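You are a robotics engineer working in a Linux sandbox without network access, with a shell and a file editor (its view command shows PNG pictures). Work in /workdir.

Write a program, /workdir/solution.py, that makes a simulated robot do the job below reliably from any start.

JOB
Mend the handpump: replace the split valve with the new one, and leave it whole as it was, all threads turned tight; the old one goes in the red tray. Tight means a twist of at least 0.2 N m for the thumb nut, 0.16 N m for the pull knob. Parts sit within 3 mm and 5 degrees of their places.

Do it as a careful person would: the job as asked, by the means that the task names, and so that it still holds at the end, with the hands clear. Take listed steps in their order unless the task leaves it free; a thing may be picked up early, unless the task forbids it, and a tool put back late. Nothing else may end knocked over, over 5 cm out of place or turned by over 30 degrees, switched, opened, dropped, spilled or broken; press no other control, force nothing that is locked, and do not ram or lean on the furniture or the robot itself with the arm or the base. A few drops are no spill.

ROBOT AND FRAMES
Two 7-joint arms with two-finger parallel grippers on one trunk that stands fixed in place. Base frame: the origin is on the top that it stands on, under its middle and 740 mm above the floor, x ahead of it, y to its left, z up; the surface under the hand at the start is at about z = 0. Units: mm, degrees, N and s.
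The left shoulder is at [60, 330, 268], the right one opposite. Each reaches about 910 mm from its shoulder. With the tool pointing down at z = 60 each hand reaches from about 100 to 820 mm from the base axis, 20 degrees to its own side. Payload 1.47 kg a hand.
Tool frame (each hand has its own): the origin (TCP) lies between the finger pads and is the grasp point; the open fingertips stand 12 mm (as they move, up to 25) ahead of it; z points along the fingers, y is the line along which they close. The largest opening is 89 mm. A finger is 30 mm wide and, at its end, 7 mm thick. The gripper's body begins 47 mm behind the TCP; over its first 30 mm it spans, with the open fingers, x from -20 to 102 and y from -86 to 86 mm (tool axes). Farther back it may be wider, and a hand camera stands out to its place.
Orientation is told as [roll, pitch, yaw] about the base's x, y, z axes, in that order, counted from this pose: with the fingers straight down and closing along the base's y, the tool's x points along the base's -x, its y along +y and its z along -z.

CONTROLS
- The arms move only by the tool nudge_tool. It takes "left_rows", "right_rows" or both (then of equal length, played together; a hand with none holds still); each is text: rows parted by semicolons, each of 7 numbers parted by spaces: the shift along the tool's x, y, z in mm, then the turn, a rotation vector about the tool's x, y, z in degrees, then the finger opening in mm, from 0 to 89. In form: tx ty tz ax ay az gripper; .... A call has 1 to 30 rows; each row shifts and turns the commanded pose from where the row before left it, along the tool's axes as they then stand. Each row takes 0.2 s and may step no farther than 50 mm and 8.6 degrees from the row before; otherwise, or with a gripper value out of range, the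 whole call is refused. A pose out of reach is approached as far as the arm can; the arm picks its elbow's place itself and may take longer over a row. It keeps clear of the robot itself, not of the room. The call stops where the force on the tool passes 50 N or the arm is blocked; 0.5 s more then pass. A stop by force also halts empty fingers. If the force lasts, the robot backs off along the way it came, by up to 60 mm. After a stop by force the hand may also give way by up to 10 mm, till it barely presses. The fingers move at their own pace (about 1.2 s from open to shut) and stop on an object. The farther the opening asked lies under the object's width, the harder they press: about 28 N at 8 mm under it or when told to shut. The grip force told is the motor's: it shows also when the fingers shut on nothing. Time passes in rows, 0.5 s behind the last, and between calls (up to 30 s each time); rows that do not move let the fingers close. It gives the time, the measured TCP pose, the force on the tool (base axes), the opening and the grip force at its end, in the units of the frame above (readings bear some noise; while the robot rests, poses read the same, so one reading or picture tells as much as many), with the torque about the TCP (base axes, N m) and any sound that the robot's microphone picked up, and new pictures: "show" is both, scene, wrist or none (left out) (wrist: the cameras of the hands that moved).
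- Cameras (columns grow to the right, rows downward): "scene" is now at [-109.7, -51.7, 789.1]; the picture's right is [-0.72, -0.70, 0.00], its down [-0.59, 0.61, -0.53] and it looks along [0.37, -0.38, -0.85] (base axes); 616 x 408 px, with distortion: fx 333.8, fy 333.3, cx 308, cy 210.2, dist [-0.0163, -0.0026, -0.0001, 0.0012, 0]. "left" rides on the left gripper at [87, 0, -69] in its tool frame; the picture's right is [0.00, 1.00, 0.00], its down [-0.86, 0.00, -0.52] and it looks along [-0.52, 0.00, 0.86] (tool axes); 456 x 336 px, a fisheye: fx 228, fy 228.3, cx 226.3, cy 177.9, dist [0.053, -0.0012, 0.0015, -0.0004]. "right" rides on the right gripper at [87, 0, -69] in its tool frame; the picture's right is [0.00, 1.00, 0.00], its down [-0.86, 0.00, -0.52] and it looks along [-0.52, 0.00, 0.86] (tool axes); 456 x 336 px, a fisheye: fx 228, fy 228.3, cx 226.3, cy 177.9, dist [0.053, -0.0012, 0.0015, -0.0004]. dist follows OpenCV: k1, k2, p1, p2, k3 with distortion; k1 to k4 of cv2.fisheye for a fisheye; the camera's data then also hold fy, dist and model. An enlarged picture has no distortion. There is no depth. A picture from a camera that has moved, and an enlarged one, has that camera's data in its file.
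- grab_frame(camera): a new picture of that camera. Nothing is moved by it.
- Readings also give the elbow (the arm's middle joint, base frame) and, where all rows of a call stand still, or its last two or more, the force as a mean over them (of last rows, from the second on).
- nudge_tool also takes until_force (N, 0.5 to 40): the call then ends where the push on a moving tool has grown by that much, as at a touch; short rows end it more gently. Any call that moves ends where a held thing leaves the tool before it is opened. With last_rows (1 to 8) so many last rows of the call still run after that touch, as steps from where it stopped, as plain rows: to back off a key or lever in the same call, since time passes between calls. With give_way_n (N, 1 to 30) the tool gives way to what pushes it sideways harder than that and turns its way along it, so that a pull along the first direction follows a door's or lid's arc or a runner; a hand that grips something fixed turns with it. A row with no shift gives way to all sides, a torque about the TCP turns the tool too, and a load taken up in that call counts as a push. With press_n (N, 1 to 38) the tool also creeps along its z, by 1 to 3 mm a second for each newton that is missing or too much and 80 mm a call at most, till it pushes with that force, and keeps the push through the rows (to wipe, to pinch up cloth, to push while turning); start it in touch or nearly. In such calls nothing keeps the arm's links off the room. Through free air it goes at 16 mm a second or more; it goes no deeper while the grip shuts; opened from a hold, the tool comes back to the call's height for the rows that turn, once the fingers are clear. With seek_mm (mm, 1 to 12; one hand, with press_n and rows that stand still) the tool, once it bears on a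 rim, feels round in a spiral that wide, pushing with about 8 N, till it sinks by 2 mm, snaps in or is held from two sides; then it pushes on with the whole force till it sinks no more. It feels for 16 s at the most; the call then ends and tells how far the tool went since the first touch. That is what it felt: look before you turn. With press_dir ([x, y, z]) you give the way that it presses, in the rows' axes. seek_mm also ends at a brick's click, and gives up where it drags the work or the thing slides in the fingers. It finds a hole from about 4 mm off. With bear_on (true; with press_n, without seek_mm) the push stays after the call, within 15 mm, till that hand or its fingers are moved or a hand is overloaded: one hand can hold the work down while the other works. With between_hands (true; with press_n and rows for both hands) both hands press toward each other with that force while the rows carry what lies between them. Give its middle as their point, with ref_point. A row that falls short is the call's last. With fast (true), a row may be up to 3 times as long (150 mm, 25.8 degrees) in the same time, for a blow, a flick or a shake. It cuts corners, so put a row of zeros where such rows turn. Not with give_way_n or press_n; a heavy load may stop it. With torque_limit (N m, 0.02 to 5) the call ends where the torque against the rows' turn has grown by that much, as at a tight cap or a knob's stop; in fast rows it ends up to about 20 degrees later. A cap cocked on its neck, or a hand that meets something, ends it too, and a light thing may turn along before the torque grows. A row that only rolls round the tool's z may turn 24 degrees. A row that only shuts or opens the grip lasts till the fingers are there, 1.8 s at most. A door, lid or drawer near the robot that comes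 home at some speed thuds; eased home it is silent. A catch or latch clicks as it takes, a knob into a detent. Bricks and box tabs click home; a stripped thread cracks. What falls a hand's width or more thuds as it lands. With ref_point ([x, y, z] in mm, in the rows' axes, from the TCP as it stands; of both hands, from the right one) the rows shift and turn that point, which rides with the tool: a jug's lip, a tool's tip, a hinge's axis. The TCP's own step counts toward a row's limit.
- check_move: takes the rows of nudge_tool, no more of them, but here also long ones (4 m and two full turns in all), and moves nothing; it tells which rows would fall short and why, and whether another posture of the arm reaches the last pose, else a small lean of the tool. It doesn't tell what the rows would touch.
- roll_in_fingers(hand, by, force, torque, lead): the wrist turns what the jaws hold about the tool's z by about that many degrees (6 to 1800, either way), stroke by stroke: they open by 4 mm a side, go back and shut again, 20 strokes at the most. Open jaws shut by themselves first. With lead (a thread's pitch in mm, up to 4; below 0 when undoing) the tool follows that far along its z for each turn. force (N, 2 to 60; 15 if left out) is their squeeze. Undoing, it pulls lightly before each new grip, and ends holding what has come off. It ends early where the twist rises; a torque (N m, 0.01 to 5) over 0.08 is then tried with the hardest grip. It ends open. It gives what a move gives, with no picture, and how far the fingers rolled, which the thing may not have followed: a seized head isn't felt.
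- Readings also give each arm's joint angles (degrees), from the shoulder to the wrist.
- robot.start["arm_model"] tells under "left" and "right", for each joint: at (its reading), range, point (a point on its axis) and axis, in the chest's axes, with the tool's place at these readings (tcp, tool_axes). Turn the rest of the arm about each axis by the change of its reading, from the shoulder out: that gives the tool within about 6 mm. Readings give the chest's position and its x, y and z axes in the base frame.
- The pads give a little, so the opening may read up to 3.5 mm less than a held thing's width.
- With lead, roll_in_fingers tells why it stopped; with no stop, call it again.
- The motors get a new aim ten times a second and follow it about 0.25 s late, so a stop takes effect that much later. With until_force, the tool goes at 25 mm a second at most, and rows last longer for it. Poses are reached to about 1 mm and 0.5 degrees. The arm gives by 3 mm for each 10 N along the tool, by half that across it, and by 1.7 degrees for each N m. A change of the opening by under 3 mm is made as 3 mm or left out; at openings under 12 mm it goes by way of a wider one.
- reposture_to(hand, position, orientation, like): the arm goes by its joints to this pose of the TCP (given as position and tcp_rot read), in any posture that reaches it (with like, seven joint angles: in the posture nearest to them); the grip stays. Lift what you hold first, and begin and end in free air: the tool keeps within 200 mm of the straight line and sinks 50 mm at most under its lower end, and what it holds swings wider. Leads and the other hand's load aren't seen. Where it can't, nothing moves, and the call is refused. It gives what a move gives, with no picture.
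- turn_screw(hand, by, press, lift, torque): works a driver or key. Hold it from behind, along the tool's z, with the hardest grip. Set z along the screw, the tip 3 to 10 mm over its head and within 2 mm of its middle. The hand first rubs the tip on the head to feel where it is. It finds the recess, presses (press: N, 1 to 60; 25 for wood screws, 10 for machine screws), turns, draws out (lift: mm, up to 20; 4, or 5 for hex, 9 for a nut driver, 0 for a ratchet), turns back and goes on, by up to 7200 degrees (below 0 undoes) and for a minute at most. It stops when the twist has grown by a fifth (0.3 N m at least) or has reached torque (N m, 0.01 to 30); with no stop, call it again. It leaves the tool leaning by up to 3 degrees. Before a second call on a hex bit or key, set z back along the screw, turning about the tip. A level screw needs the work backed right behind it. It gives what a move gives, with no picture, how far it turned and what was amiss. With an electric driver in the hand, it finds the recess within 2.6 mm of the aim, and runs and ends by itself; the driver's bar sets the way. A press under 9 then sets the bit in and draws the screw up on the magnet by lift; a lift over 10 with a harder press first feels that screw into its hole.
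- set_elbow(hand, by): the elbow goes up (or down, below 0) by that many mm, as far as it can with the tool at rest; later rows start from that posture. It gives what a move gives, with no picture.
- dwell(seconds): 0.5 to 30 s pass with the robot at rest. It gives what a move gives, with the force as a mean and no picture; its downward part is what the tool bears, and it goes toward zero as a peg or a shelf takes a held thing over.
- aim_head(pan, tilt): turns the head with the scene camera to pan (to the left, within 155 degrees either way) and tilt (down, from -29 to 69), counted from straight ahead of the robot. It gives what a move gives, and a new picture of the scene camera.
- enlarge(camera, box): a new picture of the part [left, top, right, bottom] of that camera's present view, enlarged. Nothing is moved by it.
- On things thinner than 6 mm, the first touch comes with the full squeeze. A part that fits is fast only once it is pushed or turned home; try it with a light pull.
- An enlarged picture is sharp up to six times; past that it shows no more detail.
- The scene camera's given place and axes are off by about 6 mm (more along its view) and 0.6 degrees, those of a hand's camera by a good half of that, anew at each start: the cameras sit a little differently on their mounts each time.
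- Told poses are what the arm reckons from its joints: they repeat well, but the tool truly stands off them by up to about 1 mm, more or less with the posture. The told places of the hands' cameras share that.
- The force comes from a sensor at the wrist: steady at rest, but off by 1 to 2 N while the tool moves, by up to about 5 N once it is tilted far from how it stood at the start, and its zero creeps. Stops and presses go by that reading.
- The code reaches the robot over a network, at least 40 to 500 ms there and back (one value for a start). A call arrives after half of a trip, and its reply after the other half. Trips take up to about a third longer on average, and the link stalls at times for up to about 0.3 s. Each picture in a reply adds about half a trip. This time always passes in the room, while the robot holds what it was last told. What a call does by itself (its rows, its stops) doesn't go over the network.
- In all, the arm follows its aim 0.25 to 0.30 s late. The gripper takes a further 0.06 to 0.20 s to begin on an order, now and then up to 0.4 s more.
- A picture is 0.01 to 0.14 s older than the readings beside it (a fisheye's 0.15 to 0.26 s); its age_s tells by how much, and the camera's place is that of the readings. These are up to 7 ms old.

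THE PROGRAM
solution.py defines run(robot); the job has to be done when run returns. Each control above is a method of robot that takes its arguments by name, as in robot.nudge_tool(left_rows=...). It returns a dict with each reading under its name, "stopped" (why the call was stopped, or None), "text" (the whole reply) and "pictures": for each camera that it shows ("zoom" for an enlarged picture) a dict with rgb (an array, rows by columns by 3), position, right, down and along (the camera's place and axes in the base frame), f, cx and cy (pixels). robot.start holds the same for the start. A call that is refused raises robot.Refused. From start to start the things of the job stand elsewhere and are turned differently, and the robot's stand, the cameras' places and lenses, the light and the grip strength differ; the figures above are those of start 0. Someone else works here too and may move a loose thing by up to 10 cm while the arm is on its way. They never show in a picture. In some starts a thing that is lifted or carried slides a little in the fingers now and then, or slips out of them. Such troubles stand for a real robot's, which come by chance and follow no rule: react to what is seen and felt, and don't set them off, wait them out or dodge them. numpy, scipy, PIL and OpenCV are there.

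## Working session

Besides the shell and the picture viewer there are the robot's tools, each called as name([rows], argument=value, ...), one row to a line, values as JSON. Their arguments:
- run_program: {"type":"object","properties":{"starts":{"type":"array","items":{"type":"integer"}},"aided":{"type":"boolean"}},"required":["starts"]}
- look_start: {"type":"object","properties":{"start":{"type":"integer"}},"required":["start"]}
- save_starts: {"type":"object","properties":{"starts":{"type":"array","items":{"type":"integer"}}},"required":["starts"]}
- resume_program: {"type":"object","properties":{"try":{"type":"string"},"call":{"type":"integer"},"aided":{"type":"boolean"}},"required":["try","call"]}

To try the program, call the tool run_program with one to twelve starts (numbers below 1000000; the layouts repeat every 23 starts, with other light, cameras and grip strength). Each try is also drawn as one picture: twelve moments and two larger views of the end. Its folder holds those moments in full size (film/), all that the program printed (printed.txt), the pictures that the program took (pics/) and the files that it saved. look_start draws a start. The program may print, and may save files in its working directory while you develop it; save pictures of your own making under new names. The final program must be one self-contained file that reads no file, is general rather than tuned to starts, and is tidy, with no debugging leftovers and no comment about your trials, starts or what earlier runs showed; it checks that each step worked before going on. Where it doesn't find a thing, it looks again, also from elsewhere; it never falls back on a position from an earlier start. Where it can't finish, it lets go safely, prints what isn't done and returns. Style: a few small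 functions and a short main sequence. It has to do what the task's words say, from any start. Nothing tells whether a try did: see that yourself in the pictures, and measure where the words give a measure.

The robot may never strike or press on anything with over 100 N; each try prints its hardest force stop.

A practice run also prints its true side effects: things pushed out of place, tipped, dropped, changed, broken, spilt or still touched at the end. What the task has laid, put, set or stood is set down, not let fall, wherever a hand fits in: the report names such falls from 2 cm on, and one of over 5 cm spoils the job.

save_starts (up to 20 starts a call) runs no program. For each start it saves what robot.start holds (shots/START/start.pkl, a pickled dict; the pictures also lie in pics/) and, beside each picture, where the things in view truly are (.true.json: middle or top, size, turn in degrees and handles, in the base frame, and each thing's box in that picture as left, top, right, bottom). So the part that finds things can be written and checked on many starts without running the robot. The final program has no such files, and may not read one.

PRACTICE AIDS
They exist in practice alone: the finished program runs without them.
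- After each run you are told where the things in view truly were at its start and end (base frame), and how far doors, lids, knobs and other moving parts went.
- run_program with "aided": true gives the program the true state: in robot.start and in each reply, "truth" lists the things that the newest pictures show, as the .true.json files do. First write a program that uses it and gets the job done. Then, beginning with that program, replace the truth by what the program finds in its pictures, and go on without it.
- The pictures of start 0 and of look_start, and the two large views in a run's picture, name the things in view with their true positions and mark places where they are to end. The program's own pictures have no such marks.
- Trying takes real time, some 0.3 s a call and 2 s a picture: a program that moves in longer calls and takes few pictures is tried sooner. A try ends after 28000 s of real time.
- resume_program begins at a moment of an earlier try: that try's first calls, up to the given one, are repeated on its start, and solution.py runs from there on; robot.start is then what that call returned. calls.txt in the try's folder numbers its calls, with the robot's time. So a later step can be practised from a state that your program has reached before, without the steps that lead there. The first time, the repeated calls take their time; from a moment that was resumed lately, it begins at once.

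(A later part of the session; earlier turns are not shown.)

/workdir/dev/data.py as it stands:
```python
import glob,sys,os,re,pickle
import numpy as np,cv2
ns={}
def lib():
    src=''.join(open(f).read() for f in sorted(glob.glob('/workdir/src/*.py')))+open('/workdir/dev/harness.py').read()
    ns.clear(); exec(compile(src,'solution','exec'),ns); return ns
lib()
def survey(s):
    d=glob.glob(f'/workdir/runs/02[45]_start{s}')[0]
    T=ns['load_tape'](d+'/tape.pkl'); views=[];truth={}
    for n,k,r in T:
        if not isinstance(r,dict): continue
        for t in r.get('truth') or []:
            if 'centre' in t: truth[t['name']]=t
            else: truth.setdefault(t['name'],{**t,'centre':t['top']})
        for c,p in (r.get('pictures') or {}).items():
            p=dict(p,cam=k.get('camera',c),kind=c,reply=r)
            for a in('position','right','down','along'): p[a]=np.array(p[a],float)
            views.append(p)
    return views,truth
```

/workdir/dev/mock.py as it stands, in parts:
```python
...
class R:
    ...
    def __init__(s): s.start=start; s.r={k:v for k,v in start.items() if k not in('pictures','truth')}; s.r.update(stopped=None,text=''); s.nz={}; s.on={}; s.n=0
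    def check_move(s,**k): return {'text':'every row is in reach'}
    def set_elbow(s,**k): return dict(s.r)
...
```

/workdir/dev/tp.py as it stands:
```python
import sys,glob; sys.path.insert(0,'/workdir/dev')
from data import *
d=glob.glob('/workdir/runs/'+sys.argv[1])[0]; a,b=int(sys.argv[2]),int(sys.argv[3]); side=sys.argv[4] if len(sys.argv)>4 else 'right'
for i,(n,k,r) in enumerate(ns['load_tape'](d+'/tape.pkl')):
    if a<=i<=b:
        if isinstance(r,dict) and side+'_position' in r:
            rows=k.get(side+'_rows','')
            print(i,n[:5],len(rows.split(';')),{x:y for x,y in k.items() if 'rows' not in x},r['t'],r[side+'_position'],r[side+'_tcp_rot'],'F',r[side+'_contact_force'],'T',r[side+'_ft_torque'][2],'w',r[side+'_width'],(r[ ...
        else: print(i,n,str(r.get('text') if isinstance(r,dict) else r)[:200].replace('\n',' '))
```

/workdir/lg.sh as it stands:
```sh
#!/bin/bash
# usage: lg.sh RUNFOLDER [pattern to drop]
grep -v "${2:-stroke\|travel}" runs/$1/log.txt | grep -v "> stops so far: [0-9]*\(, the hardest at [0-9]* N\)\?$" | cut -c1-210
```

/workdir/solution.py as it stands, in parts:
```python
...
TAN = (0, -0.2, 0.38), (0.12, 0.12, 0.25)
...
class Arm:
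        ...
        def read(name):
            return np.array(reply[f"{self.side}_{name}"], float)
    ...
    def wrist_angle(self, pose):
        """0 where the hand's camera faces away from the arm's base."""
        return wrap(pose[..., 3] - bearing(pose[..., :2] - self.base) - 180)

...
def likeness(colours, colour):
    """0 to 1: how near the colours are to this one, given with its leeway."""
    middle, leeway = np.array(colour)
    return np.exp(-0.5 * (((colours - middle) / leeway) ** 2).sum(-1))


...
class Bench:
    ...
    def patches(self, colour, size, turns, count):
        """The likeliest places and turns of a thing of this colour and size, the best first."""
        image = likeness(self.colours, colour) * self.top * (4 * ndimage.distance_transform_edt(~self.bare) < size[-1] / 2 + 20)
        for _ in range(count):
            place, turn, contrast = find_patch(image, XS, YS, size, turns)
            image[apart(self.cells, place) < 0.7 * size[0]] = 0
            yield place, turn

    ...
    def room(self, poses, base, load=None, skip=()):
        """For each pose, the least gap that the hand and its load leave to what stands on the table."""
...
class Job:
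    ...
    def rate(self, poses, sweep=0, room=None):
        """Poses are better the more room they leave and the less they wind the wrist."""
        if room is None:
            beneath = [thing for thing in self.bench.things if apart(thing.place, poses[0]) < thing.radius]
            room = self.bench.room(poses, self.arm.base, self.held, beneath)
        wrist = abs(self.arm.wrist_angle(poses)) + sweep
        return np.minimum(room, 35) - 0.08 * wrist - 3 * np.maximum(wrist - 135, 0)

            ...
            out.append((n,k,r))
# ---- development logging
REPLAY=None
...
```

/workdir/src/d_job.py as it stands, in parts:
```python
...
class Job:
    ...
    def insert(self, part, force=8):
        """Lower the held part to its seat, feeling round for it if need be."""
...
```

View /workdir/view/a.png

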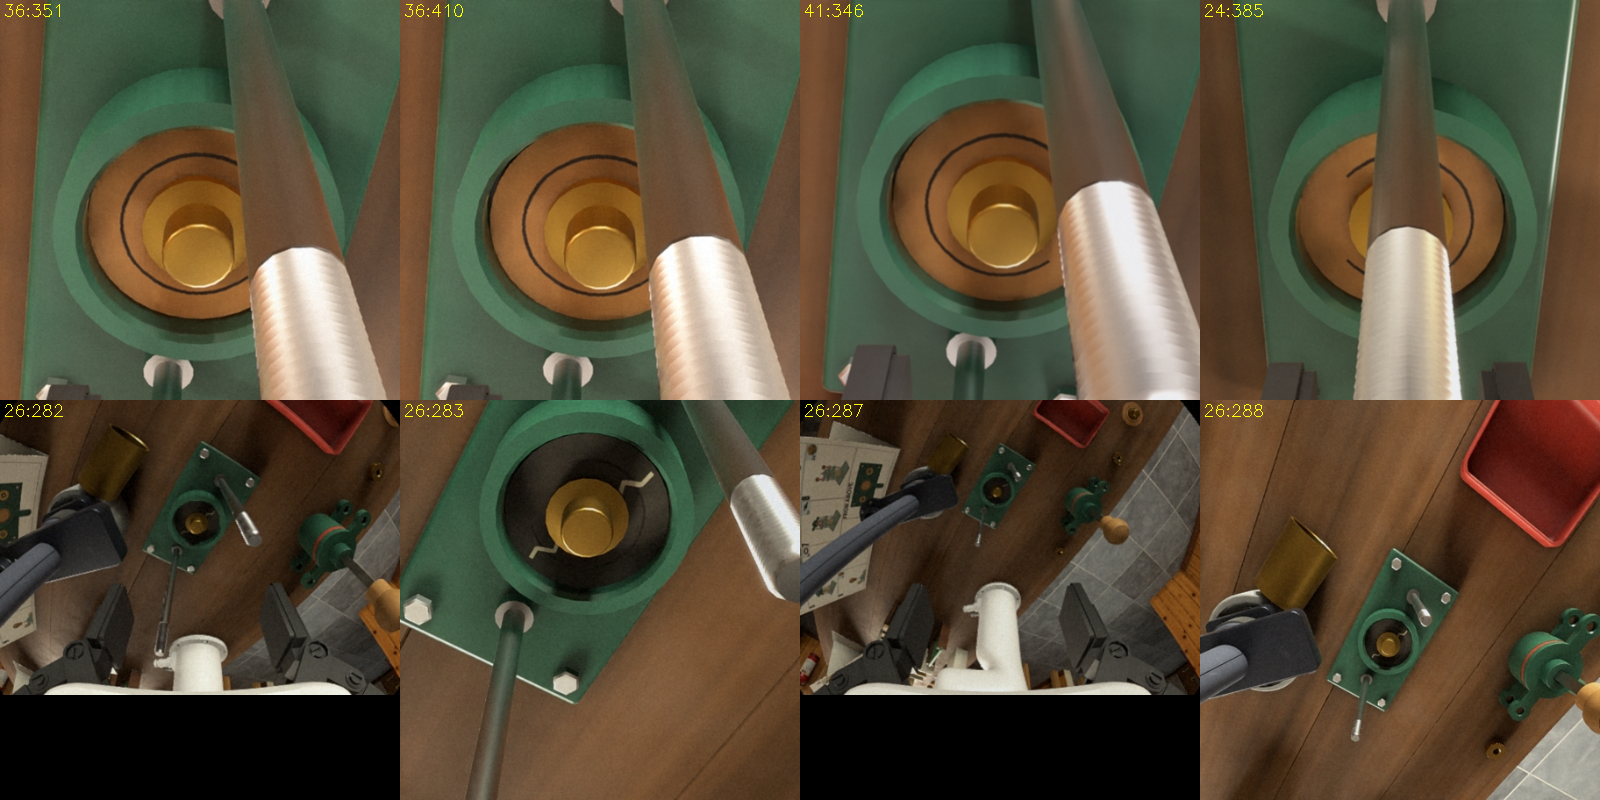

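```bash
cd /workdir; ./lg.sh 028_start43 stroke | awk '$1>400' | grep -v "rings\|!!\|bears" | sed 's/J \[.*//; s/the commanded pose.*//' | head -64; python3 dev/tp.py 028_start44 62 75 | cut -c1-250; python3 - <<'E'
import sys; sys.path.insert(0,'/workdir/dev')
from data import *
import collections
for d in ('025_start17','028_start44'):
    T=ns['load_tape']('/workdir/runs/'+d+'/tape.pkl'); c=0
    for i,(n,k,r) in enumerate(T):
        if n=='check_move' and 'every row' not in r['text'] and c<8: print(d,i,list(k)[0],r['text'][:600].replace('\n',' / ')); c+=1
E
```

```text
 503.5 #223   feel 192.4 5 False 192.7 F [ 0.1 -0.3 -0.4]
 505.6 #224 took second thumb nut [119.3 -82.8 208.2 130.3] w 25.2 shift 0.53 F [ 0.3 -0.1 -0.6]
 509.7 #227    > heard: thud / stopped in row 12 (left hand): the held thing left the tool; 
 527.5 #234  travel [ 292.4 -104.8  101.   118.1] 
 532.8 #239  travel [ 292.4 -104.8  340.   118.1] 
 547.6 #245  travel [ 256.5 -106.2  101.   114.3] 
 547.6 #247 locate second thumb nut [ 256.5 -105.5    0. ] err [0.47 0.45] yaw 90 76.0 tilt 0
 556.7 #252  travel [ 256.5 -105.5   61.    90.4] 
 566.1 #257 took second thumb nut [ 256.  -105.5   46.3   90. ] w 24.5 shift 0.25 F [ 0.3 -0.4 -0.4]
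 574.0 #261  travel [ 300. -104.   46.  120.] 
 579.6 #263   feel 26.0 4 True 31.4 F [ 0.1 -0.1 -0.1]
 579.6 #263 let go second thumb nut [ 300.  -103.9   31.4  119.9] dz 0.4 w 23.5 F [ 0.1 -0.1 -0.1] phi 1
 587.0 #267 felt [119.7 -30.3   0. ] 90.0 [-0.14 -0.88  0.  ]
 601.5 #274  travel [119.7 -30.3 238.  180. ] 
 622.4 #284 took head [119.4 -29.9 350.6 179.6] w 39.2 shift -0.35 F [ 0.2 -0.1 -8.3]
 635.0 #288  travel [300. 208. 180. 180.] 
 646.0 #293   feel 160.0 4 True 166.7 F [ 0.1 -0.2 -8.3]
 646.0 #293 let go head [300.1 208.1 166.7 180. ] dz 1.7 w 39.5 F [ 0.1 -0.2 -8.3] phi 27
 667.9 #302  travel [119.7 -30.3 134.  123. ] 
 676.1 #306 took barrel [120.1 -31.1 119.4 123. ] w 52.0 shift 0.06 F [ 0.2 -0.3 -2.7]
 688.9 #310  travel [ 276. -188.   91.  120.] 
 694.6 #312   feel 71.0 4 True 76.2 F [ 0.  -0.3 -1.7]
 694.6 #312 let go barrel [ 275.7 -187.5   76.2  119.6] dz 0.2 w 52.0 F [ 0.  -0.3 -1.7] phi 7
 716.1 #321  travel [119.7 -30.3  89.  123. ] 
 724.2 #325 took split valve [119.3 -29.8  75.4 122.9] w 15.5 shift -0.46 F [ 0.  -0.1 -0.7]
 729.4 #328  travel [120.5 144.7 260.  108.1] 
 729.4 #329 tray [126.6 139.    0. ] 140
 742.6 #333  travel [126.6 139.   54.  140. ] 
 746.8 #334   feel 34.0 4 False 50.3 F [ 0.1  0.  -0.4]
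 758.2 #338  travel [324.   4.  50. 120.] 
 762.3 #339   feel 30.0 4 False 38.3 F [-0.1 -0.3 -0.2]
 768.6 #343  travel [228.  64.  50.  90.] 
 774.8 #345   feel 30.0 4 True 36.2 F [-0.1  0.   0.6]
 774.8 #345 let go split valve [227.9  63.2  36.2  89.8] dz 1.2 w 15.5 F [-0.1  0.   0.6] phi -32
 790.7 #353  travel [227.9  62.7 105.  182.1] 
 790.7 #355 locate split valve [226.8  62.5   0. ] err [-0.2  -0.45] yaw 57 59.0 tilt 0
 803.9 #360  travel [226.8  62.5  65.   90.3] 
 815.5 #367 took split valve [227.1  63.   50.   90.2] w 15.5 shift 0.15 F [-0.1 -0.1 -0.7]
 820.4 #370  travel [126.6 139.  260.  109.2] 
 820.4 #371 tray [126.8 138.7   0. ] 140
 833.9 #375  travel [126.8 138.7  54.  140. ] 
 838.0 #376   feel 34.0 4 False 49.3 F [-0.1  0.  -0.4]
 845.1 #380  travel [228.  64.  50.  90.] 
 851.2 #382   feel 30.0 4 True 39.9 F [-0.1  0.2  0.8]
 851.2 #382 let go split valve [228.6  63.2  39.9  89.9] dz 4.9 w 15.5 F [-0.1  0.2  0.8] phi -32
 867.2 #390  travel [228.6  63.4 105.  182.3] 
 867.2 #392 locate split valve [227.4  63.2   0. ] err [-0.56 -0.82] yaw 57 61.0 tilt 0
 880.4 #397  travel [227.4  63.2  65.   90. ] 
 888.6 #401 took split valve [226.6  63.   50.6  89.8] w 15.5 shift 0.28 F [-0.2  0.1 -0.7]
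 893.4 #404  travel [126.8 138.7 260.  109.2] 
 893.4 #405 tray [126.7 138.4   0. ] 140
 906.6 #409  travel [126.7 138.4  54.  140. ] 
 910.8 #410   feel 34.0 4 False 46.5 F [-0.1 -0.2 -0.7]
 917.8 #414  travel [228.  64.  50.  90.] 
 921.9 #415   feel 30.0 4 False 36.8 F [-0.2  0.  -0.3]
 932.8 #419  travel [ 240. -128.   50.  120.] 
 938.4 #421   feel 30.0 4 True 39.2 F [-0.2  0.3  0.6]
 938.4 #421 let go split valve [ 239.7 -129.3   39.2  119.8] dz 4.2 w 15.5 F [-0.2  0.3  0.6] phi 8
 946.9 #425  travel [ 239.5 -128.4  430.   111.4] 
62 check_move right hand would fall short: row 6, 7, 8, 9, 10, 11, 12, 13, 14, 15, 16, 17, 18 (row 6: the arm would meet the other arm; short by 7.0 mm and 1.0 degrees; no clear posture reaches the last pose from h
63 check_move right hand would fall short: row 20, 21, 22, 23, 24, 25, 26 (row 20: the arm is stretched; short by 62.0 mm and 4.0 degrees; no clear posture reaches the last pose from here)
64 check_move right hand would fall short: row 7, 8, 9, 10, 11, 12, 13, 14, 15, 16, 17, 18, 19 (row 7: the arm would meet the other arm; short by 34.0 mm and 8.0 degrees; no clear posture reaches the last pose from
65 check_move right hand would fall short: row 20, 21, 22, 23, 24, 25, 26 (row 20: the arm is stretched; short by 8.0 mm and 1.0 degrees; no clear posture reaches the last pose from here)
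66 check_move right hand would fall short: row 7, 8, 9, 10, 11, 12, 13, 14, 15, 16, 17, 18 (row 7: the arm would meet the other arm; short by 36.0 mm and 6.0 degrees; no clear posture reaches the last pose from her
67 check_move right hand would fall short: row 19, 20, 21, 22, 23, 24, 25 (row 19: the arm is stretched; short by 62.0 mm and 4.0 degrees; no clear posture reaches the last pose from here)
68 check_move right hand would fall short: row 7, 8, 9, 10, 11, 12, 13, 14, 15, 16, 17, 18, 19, 20, 21 (row 7: the arm would meet the other arm; short by 17.0 mm and 5.0 degrees; no clear posture reaches the last p
69 check_move right hand would fall short: row 16, 17, 18, 19, 20, 21 (row 16: the arm is stretched; short by 8.0 mm and 1.0 degrees; no clear posture reaches the last pose from here)
70 check_move right hand would fall short: row 7, 8, 9, 10, 11, 12, 13, 14, 15, 16, 17, 18 (row 7: the arm would meet the other arm; short by 31.0 mm and 4.0 degrees; no clear posture reaches the last pose from her
71 check_move right hand would fall short: row 18, 19, 20, 21, 22, 23, 24 (row 18: the arm is stretched; short by 34.0 mm and 3.0 degrees; no clear posture reaches the last pose from here)
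72 check_move right hand would fall short: row 8, 9, 10, 11, 12, 13, 14, 15, 16, 17, 18, 19, 20, 21, 22, 23, 24 (row 8: the arm would meet the other arm; short by 21.0 mm and 7.0 degrees; no clear posture reaches t
73 check_move right hand would fall short: row 17, 18, 19, 20, 21, 22 (row 17: the arm is stretched; short by 60.0 mm and 5.0 degrees; no clear posture reaches the last pose from here)
74 check_move right hand would fall short: row 7, 8, 9, 10, 11, 12, 13, 14, 15, 16, 17, 18 (row 7: the arm would meet the other arm; short by 22.0 mm and 2.0 degrees; no clear posture reaches the last pose from her
75 check_move right hand would fall short: row 17, 18, 19, 20, 21, 22, 23 (row 17: the arm is stretched; short by 32.0 mm and 2.0 degrees; no clear posture reaches the last pose from here)
028_start44 62 right_rows right hand would fall short: row 6, 7, 8, 9, 10, 11, 12, 13, 14, 15, 16, 17, 18 (row 6: the arm would meet the other arm; short by 7.0 mm and 1.0 degrees; no clear posture reaches the last pose from here)
028_start44 63 right_rows right hand would fall short: row 20, 21, 22, 23, 24, 25, 26 (row 20: the arm is stretched; short by 62.0 mm and 4.0 degrees; no clear posture reaches the last pose from here)
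028_start44 64 right_rows right hand would fall short: row 7, 8, 9, 10, 11, 12, 13, 14, 15, 16, 17, 18, 19 (row 7: the arm would meet the other arm; short by 34.0 mm and 8.0 degrees; no clear posture reaches the last pose from here)
028_start44 65 right_rows right hand would fall short: row 20, 21, 22, 23, 24, 25, 26 (row 20: the arm is stretched; short by 8.0 mm and 1.0 degrees; no clear posture reaches the last pose from here)
028_start44 66 right_rows right hand would fall short: row 7, 8, 9, 10, 11, 12, 13, 14, 15, 16, 17, 18 (row 7: the arm would meet the other arm; short by 36.0 mm and 6.0 degrees; no clear posture reaches the last pose from here)
028_start44 67 right_rows right hand would fall short: row 19, 20, 21, 22, 23, 24, 25 (row 19: the arm is stretched; short by 62.0 mm and 4.0 degrees; no clear posture reaches the last pose from here)
028_start44 68 right_rows right hand would fall short: row 7, 8, 9, 10, 11, 12, 13, 14, 15, 16, 17, 18, 19, 20, 21 (row 7: the arm would meet the other arm; short by 17.0 mm and 5.0 degrees; no clear posture reaches the last pose from here)
028_start44 69 right_rows right hand would fall short: row 16, 17, 18, 19, 20, 21 (row 16: the arm is stretched; short by 8.0 mm and 1.0 degrees; no clear posture reaches the last pose from here)
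```

```bash
cd /workdir; python3 dev/tp.py 028_start43 331 346 left | cut -c1-250; python3 - <<'E'
import sys; sys.path.insert(0,'/workdir/dev')
from data import *
T=ns['load_tape']('/workdir/runs/028_start43/tape.pkl')
for i in (333,334,339): print(T[i][1]); print(T[i][2]['text'])
E
./lg.sh 028_start44 stroke | head
```

```text
331 check_move every row is in reach
332 nudge 7 {} 733.3 [126.2, 139.1, 260.1] [-0.1, -0.1, 140.0] F [0.0, -0.3, -0.4] T -0.01 w 15.5 
333 nudge 23 {'until_force': 6} 742.6 [126.3, 138.5, 53.6] [-0.1, 0.0, 139.8] F [0.5, -0.1, -0.2] T 0.0 w 15.5 
334 nudge 16 {'until_force': 4} 746.8 [126.1, 138.9, 50.3] [-0.1, -0.1, 139.9] F [0.1, 0.0, -0.4] T -0.01 w 15.5 
335 check_move every row is in reach
336 check_move every row is in reach
337 nudge 17 {} 752.0 [324.6, 3.5, 185.7] [-0.2, 0.1, 119.8] F [-0.1, 0.1, -0.7] T 0.0 w 15.5 
338 nudge 15 {'until_force': 6} 758.2 [323.5, 3.2, 57.8] [0.2, -0.3, 119.8] F [-0.5, 0.2, -0.3] T 0.0 w 15.5 
339 nudge 16 {'until_force': 4} 762.3 [323.4, 3.5, 38.3] [0.2, -0.2, 119.8] F [-0.1, -0.3, -0.2] T -0.01 w 15.5 
340 check_move every row is in reach
341 check_move every row is in reach
342 nudge 10 {} 766.1 [227.7, 63.7, 88.1] [0.4, 0.2, 90.2] F [0.2, -0.1, -0.5] T 0.0 w 15.5 
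343 nudge 6 {'until_force': 6} 768.6 [227.9, 63.4, 54.4] [-0.1, -0.3, 90.2] F [-0.2, 0.1, -0.3] T -0.01 w 15.5 
344 nudge 16 {'until_force': 4} 773.0 [227.7, 62.8, 36.2] [-0.1, -0.2, 90.2] F [-0.1, 0.2, 0.4] T -0.01 w 15.5 stopped in row 16 (left hand): the force on the tool changed by as muc
345 nudge 7 {'until_force': 4} 774.8 [227.9, 63.2, 36.2] [-0.1, 0.3, 89.8] F [-0.1, 0.0, 0.6] T -0.01 w 15.5 stopped in row 4 (left hand): the force on the tool changed by as much
346 nudge 2 {} 776.5 [227.0, 62.9, 36.0] [0.4, -0.3, 89.7] F [-0.1, -0.2, 0.0] T 0.0 w 25.5 
{'left_rows': '0.006 0.002 3.418 -0.050 0.050 -0.000 6.000; 0.006 -0.002 6.836 0.000 0.000 0.000 6.000; 0.009 -0.003 9.765 0.000 0.000 0.000 6.000; 0.009 -0.003 9.765 0.000 0.000 0.000 6.000; 0.009 -0.003 9.765 0.000 0.000 0.000 6.000; 0.009 -0.003 9.765 0.000 0.000 0.000 6.000; 0.009 -0.003 9.765 0.000 0.000 0.000 6.000; 0.009 -0.003 9.765 0.000 0.000 0.000 6.000; 0.009 -0.003 9.765 0.000 0.000 0.000 6.000; 0.009 -0.003 9.765 0.000 0.000 0.000 6.000; 0.009 -0.003 9.765 0.000 0.000 0.000 6.000; 0.009 -0.003 9.765 0.000 0.000 0.000 6.000; 0.009 -0.003 9.765 0.000 0.000 0.000 6.000; 0.009 -0.003 9.765 0.000 0.000 0.000 6.000; 0.009 -0.003 9.765 0.000 0.000 0.000 6.000; 0.009 -0.003 9.765 0.000 0.000 0.000 6.000; 0.009 -0.003 9.765 0.000 0.000 0.000 6.000; 0.009 -0.003 9.765 0.000 0.000 0.000 6.000; 0.009 -0.003 9.765 0.000 0.000 0.000 6.000; 0.009 -0.003 9.765 0.000 0.000 0.000 6.000; 0.009 -0.003 9.765 0.000 0.000 0.000 6.000; 0.006 -0.002 6.836 0.000 0.000 0.000 6.000; 0.003 -0.001 3.418 0.000 0.000 0.000 6.000', 'until_force': 6}
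t: 742.6
left_position: [126.3, 138.5, 53.6]
left_tcp_rot: [-0.1, 0.0, 139.8]
left_contact_force: [0.5, -0.1, -0.2]
left_ft_torque: [0.01, 0.08, 0.0]
left_width: 15.5
left_finger_force: 26.3
left_joint angles: [58.3, -38.6, 21.3, 180.9, 21.6, 37.7, 17.7]
left_elbow: [-32.0, 443.0, 527.9]
right_position: [61.0, -690.3, 430.4]
right_tcp_rot: [0.4, -0.1, 90.2]
right_contact_force: [-0.3, -0.5, -0.1]
right_ft_torque: [0.09, -0.04, -0.01]
right_width: 88.8
right_finger_force: 0.0
right_joint angles: [-51.7, -22.6, -27.6, 102.5, -10.7, 97.9, 10.9]
right_elbow: [-1.9, -291.1, 556.0]
left joints allow a turn about the tool's z of: [200.0, -10.0]
chest position: [-0.1, 0.0, 267.9]
chest axes: [[1.0, 0.0, 0.0], [0.0, 1.0, 0.0], [0.0, 0.0, 1.0]]
head pan, tilt: [-7.3, 62.0]
{'left_rows': '0.000 0.000 0.496 0.000 0.000 0.000 6.000; 0.000 0.000 0.993 0.000 0.000 0.000 6.000; 0.000 0.000 1.418 0.000 0.000 0.000 6.000; 0.000 0.000 1.418 0.000 0.000 0.000 6.000; 0.000 0.000 1.418 0.000 0.000 0.000 6.000; 0.000 0.000 1.418 0.000 0.000 0.000 6.000; 0.000 0.000 1.418 0.000 0.000 0.000 6.000; 0.000 0.000 1.418 0.000 0.000 0.000 6.000; 0.000 0.000 1.418 0.000 0.000 0.000 6.000; 0.000 0.000 1.418 0.000 0.000 0.000 6.000; 0.000 0.000 1.418 0.000 0.000 0.000 6.000; 0.000 0.000 1.418 0.000 0.000 0.000 6.000; 0.000 0.000 1.418 0.000 0.000 0.000 6.000; 0.000 0.000 1.418 0.000 0.000 0.000 6.000; 0.000 0.000 0.993 0.000 0.000 0.000 6.000; 0.000 0.000 0.496 0.000 0.000 0.000 6.000', 'until_force': 4}
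t: 746.8
left_position: [126.1, 138.9, 50.3]
left_tcp_rot: [-0.1, -0.1, 139.9]
left_contact_force: [0.1, 0.0, -0.4]
left_ft_torque: [-0.01, 0.02, -0.01]
left_width: 15.5
left_finger_force: 26.2
left_joint angles: [57.6, -37.6, 22.8, 181.1, 23.2, 36.7, 16.9]
left_elbow: [-32.1, 438.2, 530.0]
right_position: [61.0, -690.3, 430.4]
right_tcp_rot: [0.4, -0.2, 90.2]
right_contact_force: [0.0, -0.5, 0.1]
right_ft_torque: [0.08, 0.01, 0.0]
right_width: 88.8
right_finger_force: 0.0
right_joint angles: [-51.7, -22.5, -27.6, 102.4, -10.7, 97.9, 10.9]
right_elbow: [-2.0, -291.1, 557.1]
left joints allow a turn about the tool's z of: [190.0, 0.0]
chest position: [-0.1, 0.0, 267.9]
chest axes: [[1.0, 0.0, 0.0], [0.0, 1.0, 0.0], [0.0, 0.0, 1.0]]
head pan, tilt: [-7.3, 62.0]
{'left_rows': '0.000 0.000 0.496 0.000 0.000 0.000 6.000; 0.000 0.000 0.993 0.000 0.000 0.000 6.000; 0.000 0.000 1.418 0.000 0.000 0.000 6.000; 0.000 0.000 1.418 0.000 0.000 0.000 6.000; 0.000 0.000 1.418 0.000 0.000 0.000 6.000; 0.000 0.000 1.418 0.000 0.000 0.000 6.000; 0.000 0.000 1.418 0.000 0.000 0.000 6.000; 0.000 0.000 1.418 0.000 0.000 0.000 6.000; 0.000 0.000 1.418 0.000 0.000 0.000 6.000; 0.000 0.000 1.418 0.000 0.000 0.000 6.000; 0.000 0.000 1.418 0.000 0.000 0.000 6.000; 0.000 0.000 1.418 0.000 0.000 0.000 6.000; 0.000 0.000 1.418 0.000 0.000 0.000 6.000; 0.000 0.000 1.418 0.000 0.000 0.000 6.000; 0.000 0.000 0.993 0.000 0.000 0.000 6.000; 0.000 0.000 0.496 0.000 0.000 0.000 6.000', 'until_force': 4}
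t: 762.3
left_position: [323.4, 3.5, 38.3]
left_tcp_rot: [0.2, -0.2, 119.8]
left_contact_force: [-0.1, -0.3, -0.2]
left_ft_torque: [0.04, -0.01, -0.01]
left_width: 15.5
left_finger_force: 27.1
left_joint angles: [40.4, 11.4, 10.3, 139.2, -3.8, 29.9, -6.3]
left_elbow: [136.9, 253.1, 545.0]
right_position: [61.0, -690.3, 430.4]
right_tcp_rot: [0.4, -0.2, 90.2]
right_contact_force: [-0.1, -0.5, -0.1]
right_ft_torque: [0.1, -0.01, -0.01]
right_width: 88.8
right_finger_force: 0.2
right_joint angles: [-51.7, -22.5, -27.6, 102.4, -10.7, 97.9, 10.9]
right_elbow: [-2.2, -291.0, 556.0]
left joints allow a turn about the tool's z of: [210.0, -190.0]
chest position: [-0.1, 0.0, 267.9]
chest axes: [[1.0, 0.0, 0.0], [0.0, 1.0, 0.0], [0.0, 0.0, 1.0]]
head pan, tilt: [-7.3, 62.0]
  44.6 #24 rest left [ 60.2 689.3 428.4 -90. ]
  62.1 #30  travel [177.8  30.1 270.  151.9] J [ 26. -24.  39. 128.  16.  72.  86.]
  66.6 #35  travel [177.8  30.1 270.  251.9] J [ 44. -21.  24. 129.   9.  70.  -8.]
  71.2 #40  travel [177.8  30.1 270.  351.9] J [  58.  -19.   12.  129.    4.   70. -104.]
  71.2 #60 pump right [180.  29.   0.] 269.9 mount [-0.1  -1.62  0.71  0.02 -0.16 -0.09] [[0], [0], [-90, 90], [-33, 33, -147]]
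  75.4 #87 !! locate the arm cannot reach the place
 129.1 #114 rest left [ 59.9 689.8 429.6 -89.9]
 146.5 #120  travel [177.6  30.1 270.  151.9] J [ 36. -23.  31. 129.  12.  71.  89.]
 151.0 #125  travel [177.6  30.1 270.  251.9] J [ 51. -20.  18. 129.   7.  70.  -6.]
 155.6 #130  travel [177.6  30.1 270.  351.9] J [  67.  -19.    4.  129.    1.   70. -101.]
```

```bash
cd /workdir; cat > dev/allow.py <<'E'
import sys,glob,re; sys.path.insert(0,'/workdir/dev')
from data import *
d=sys.argv[1]; a,b=int(sys.argv[2]),int(sys.argv[3]); side=sys.argv[4] if len(sys.argv)>4 else 'right'
for i,(n,k,r) in enumerate(ns['load_tape']('/workdir/runs/'+d+'/tape.pkl')):
    if a<=i<=b and isinstance(r,dict) and side+'_position' in r:
        print(i,n[:5],len(k.get(side+'_rows','').split(';')),r['t'],r[side+'_position'],r[side+'_tcp_rot'][2],'F',r[side+'_contact_force'],np.round(r[side+'_joint angles']).astype(int),re.findall(r'z of: (.*)',r['text']),(r['stopped'] or '')[:50])
E
python3 dev/allow.py 028_start24 284 292; python3 dev/allow.py 028_start24 332 340;  python3 dev/allow.py 028_start24 367 377; grep "pump right" runs/028_start2[47]/log.txt; grep "new valve\|split valve" runs/028_start27/log.txt | cut -c1-170; cat > dev/replay.py <<'E'
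import sys,glob; sys.path.insert(0,'/workdir/dev')
import numpy as np
def replay(d,n=None,src=None):
    ns={}; code=open(f'/workdir/runs/{d}/solution.py').read().split('# ---- development logging')[0] if src is None else src
    exec(compile(code,'solution','exec'),ns)
    tape=ns['Tape'](None,(f'/workdir/runs/{d}/tape.pkl',n)); job=ns['Job'](tape); return ns,tape,job
E
python3 - <<'E'
import sys; sys.path.insert(0,'/workdir/dev')
from replay import *
import cv2
ns,tape,job=replay('028_start44'); globals().update(ns)
try: job.survey()
except Exception as e: print(repr(e))
b=job.bench; print(list(b.patches(TAN,(52,),[0],4)))
C=b.colours; im=np.clip(np.exp(np.dstack([C[...,1]-.4,0*C[...,0],C[...,0]+.35])+C[...,2:])*90,0,255); im[~b.bare]=im[~b.bare]*.8+(60,0,0); im[~b.top]*=.3
L=np.dstack([likeness(C,TAN)*255]*3)
cv2.imwrite('/workdir/view/a.png',cv2.resize(np.hstack([im[::-1,::-1],L[::-1,::-1]]).astype(np.uint8),None,fx=2,fy=2))
ns,tape,job=replay('028_start24'); globals().update(ns)
job.survey(); p=job.old_valve; job.bench.things=[job.pump,job.tray,job.new_valve]
poses=p.poses(p.seat,job.pump.yaw+np.array([33,-33,147,-147])); print(job.rate(poses),job.bench.room(poses,job.arm.base,None,[job.pump]),job.arm.wrist_angle(poses))
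E
```

```text
284 nudge 19 697.9 [246.8, -275.3, 279.9] 102.5 F [0.1, -0.6, -0.3] [ -3 -61  12 151  10  89  80] ['[130.0, -360.0]'] 
285 nudge 22 706.7 [246.5, -276.0, 89.7] 102.1 F [0.2, -0.5, -0.3] [  3 -53  20 180  20  53  81] ['[40.0, -320.0]'] 
286 nudge 1 707.9 [246.6, -276.0, 89.8] 102.1 F [0.1, -0.6, -0.3] [  3 -53  20 180  20  53  81] ['[40.0, -320.0]'] 
287 nudge 1 709.1 [246.6, -276.0, 89.8] 102.1 F [0.0, -0.5, -0.3] [  3 -53  20 180  20  53  81] ['[40.0, -320.0]'] 
288 nudge 1 710.3 [247.4, -276.3, 88.6] 102.1 F [-0.1, -0.5, -0.2] [  3 -52  20 180  20  53  81] ['[40.0, -320.0]'] 
289 nudge 1 711.5 [247.4, -276.3, 88.7] 102.1 F [0.0, -0.6, -0.2] [  3 -52  20 180  20  53  81] ['[40.0, -320.0]'] 
290 nudge 10 715.1 [247.2, -276.3, 58.6] 102.1 F [0.0, -0.5, -0.4] [ 39 -47 -38 181 -38  46 117] ['[60.0, -320.0]'] 
291 nudge 2 717.1 [247.3, -276.3, 58.7] 102.1 F [0.2, -0.4, -0.4] [ 38 -47 -38 181 -38  46 117] ['[60.0, -320.0]'] 
292 nudge 6 719.4 [247.1, -275.9, 74.4] 102.1 F [-0.1, -0.4, -1.0] [ 39 -52 -36 180 -36  52 117] ['[70.0, -320.0]'] 
332 nudge 18 798.6 [246.3, -276.3, 279.2] 102.0 F [-0.2, -0.4, -0.7] [-10 -62  15 151  14  91  75] ['[120.0, -360.0]'] 
333 nudge 23 808.1 [247.1, -276.4, 78.4] 102.0 F [0.1, -0.5, -0.8] [  2 -51  23 181  23  50  79] ['[10.0, -260.0]'] 
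334 nudge 1 809.3 [247.4, -276.3, 78.8] 102.0 F [0.0, -0.5, -0.8] [  2 -51  23 181  23  50  79] ['[10.0, -260.0]'] 
335 nudge 1 810.5 [247.3, -276.3, 78.8] 102.0 F [-0.1, -0.3, -0.8] [  2 -51  23 181  23  50  79] ['[10.0, -310.0]'] 
336 nudge 1 811.8 [246.6, -276.0, 79.4] 102.0 F [0.1, -0.4, -0.8] [  1 -50  23 180  23  50  79] ['[10.0, -310.0]'] 
337 nudge 1 813.0 [247.0, -275.7, 79.2] 102.2 F [0.2, -0.4, -0.9] [  2 -50  23 180  23  50  79] ['[10.0, -260.0]'] 
338 nudge 19 817.8 [247.5, -275.7, 72.8] 102.2 F [0.0, -0.7, -0.6] [  2 -48  24 181  24  48  79] ['[0.0, -250.0]'] 
339 nudge 3 830.8 [247.5, -275.7, 72.8] 102.2 F [0.1, -0.5, -0.8] [  2 -48  24 181  24  48  79] ['[0.0, -250.0]'] 
367 nudge 26 889.4 [246.8, -275.3, 279.4] 102.1 F [0.3, -0.6, -0.7] [ -5 -62  12 151  11  90  79] ['[130.0, -360.0]'] 
368 nudge 23 898.6 [246.6, -276.0, 79.2] 102.2 F [-0.1, -0.4, -0.9] [  2 -51  24 181  24  50  79] ['[10.0, -260.0]'] 
369 nudge 1 899.8 [246.7, -276.1, 79.0] 102.2 F [-0.1, -0.3, -1.0] [  2 -51  24 181  24  50  79] ['[10.0, -260.0]'] 
370 nudge 1 901.1 [246.7, -276.1, 79.0] 102.2 F [-0.2, -0.4, -0.8] [  2 -51  24 181  24  50  79] ['[10.0, -260.0]'] 
371 nudge 1 902.3 [247.4, -275.4, 78.8] 102.2 F [0.0, -0.6, -0.7] [  2 -51  24 181  24  50  79] ['[10.0, -310.0]'] 
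372 nudge 1 903.5 [247.3, -275.7, 79.3] 102.2 F [-0.3, -0.5, -0.7] [  1 -51  23 180  24  50  79] ['[10.0, -310.0]'] 
373 nudge 19 910.2 [246.9, -275.3, 59.3] 102.1 F [-0.5, -0.4, 0.2] [ 59 -66 -64 178 -63  67 135] ['[60.0, -320.0]'] stopped in row 17 (right hand): the force on the t
374 nudge 6 912.2 [247.6, -275.2, 59.3] 102.1 F [-0.6, -0.4, 0.6] [ 59 -66 -64 177 -63  67 134] ['[60.0, -320.0]'] stopped in row 5 (right hand): the force on the to
375 nudge 6 914.1 [247.2, -275.7, 59.3] 102.1 F [-0.5, -0.3, 0.0] [ 59 -66 -64 178 -63  67 134] ['[60.0, -320.0]'] stopped in row 5 (right hand): the force on the to
376 nudge 6 916.0 [247.6, -275.6, 59.3] 102.1 F [-0.4, -0.4, 0.0] [ 59 -65 -64 178 -63  66 134] ['[60.0, -320.0]'] stopped in row 4 (right hand): the force on the to
377 nudge 2 917.9 [247.5, -275.7, 59.2] 102.1 F [-0.1, -0.6, -0.3] [ 58 -66 -64 178 -63  66 134] ['[60.0, -320.0]'] 
runs/028_start24/log.txt:  83.7 #59 pump right [ 246.8 -276.3    0. ] 315.0 mount [ 1.1  1.5 -5.4  0.2 -0.1 -0. ] [[180], [180], [-90], [147, -147]]
runs/028_start27/log.txt:  77.2 #59 pump right [ 247.9 -275.4    0. ] 314.8 mount [ 1.8 -0.4 -3.9 -0.  -0.3 -0.1] [[180], [180], [-90], [-147, -33, 147]]
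 100.7 #66 locate new valve [ 213.1 -428.9    0. ] err [1.09 0.07] yaw -165 -165.0 tilt 0
 674.7 #291 took split valve [ 247.5 -274.8   74.4  168.2] w 15.6 shift 0.04 F [-0.3 -0.1 -0.5]
 698.6 #302 let go split valve [ 397.6 -407.2   39.3  159.9] dz 0.3 w 15.6 F [ 0.2 -0.1  0.5] phi -7
 724.3 #317 locate new valve [ 212.7 -429.4    0. ] err [ 0.65 -0.36] yaw -166 -165.0 tilt 0
 744.9 #329 took new valve [ 212.6 -428.9   50.    46.9] w 15.6 shift -0.15 F [-0.2 -0.4 -0.6]
 785.0 #347 let go new valve [ 247.7 -275.6   58.2  168. ] dz -0.8 w 15.6 F [-0.5 -0.3  0.6] phi -28
 797.7 #356 locate new valve [ 247.5 -275.7   24. ] err [-0.53  0.29] yaw -43 -43.0 tilt 0
SystemError('replay differs at call 61: aim_head vs check_move')
[(array([241.00032705, 498.5784151 ]), 0), (array([   3.76716349, -166.23548499]), 0), (array([ 595.78790586, -398.05530344]), 0), (array([ 127.1593765 , -408.81372522]), 0)]Traceback (most recent call last):
  File "<stdin>", line 12, in <module>
  File "solution", line 559, in survey
  File "solution", line 617, in locate
  File "solution", line 511, in hover
  File "solution", line 502, in choose
  File "solution", line 477, in route
  File "solution", line 187, in reaches
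  File "solution", line 945, in call
SystemError: replay differs at call 60: aim_head vs check_move
```

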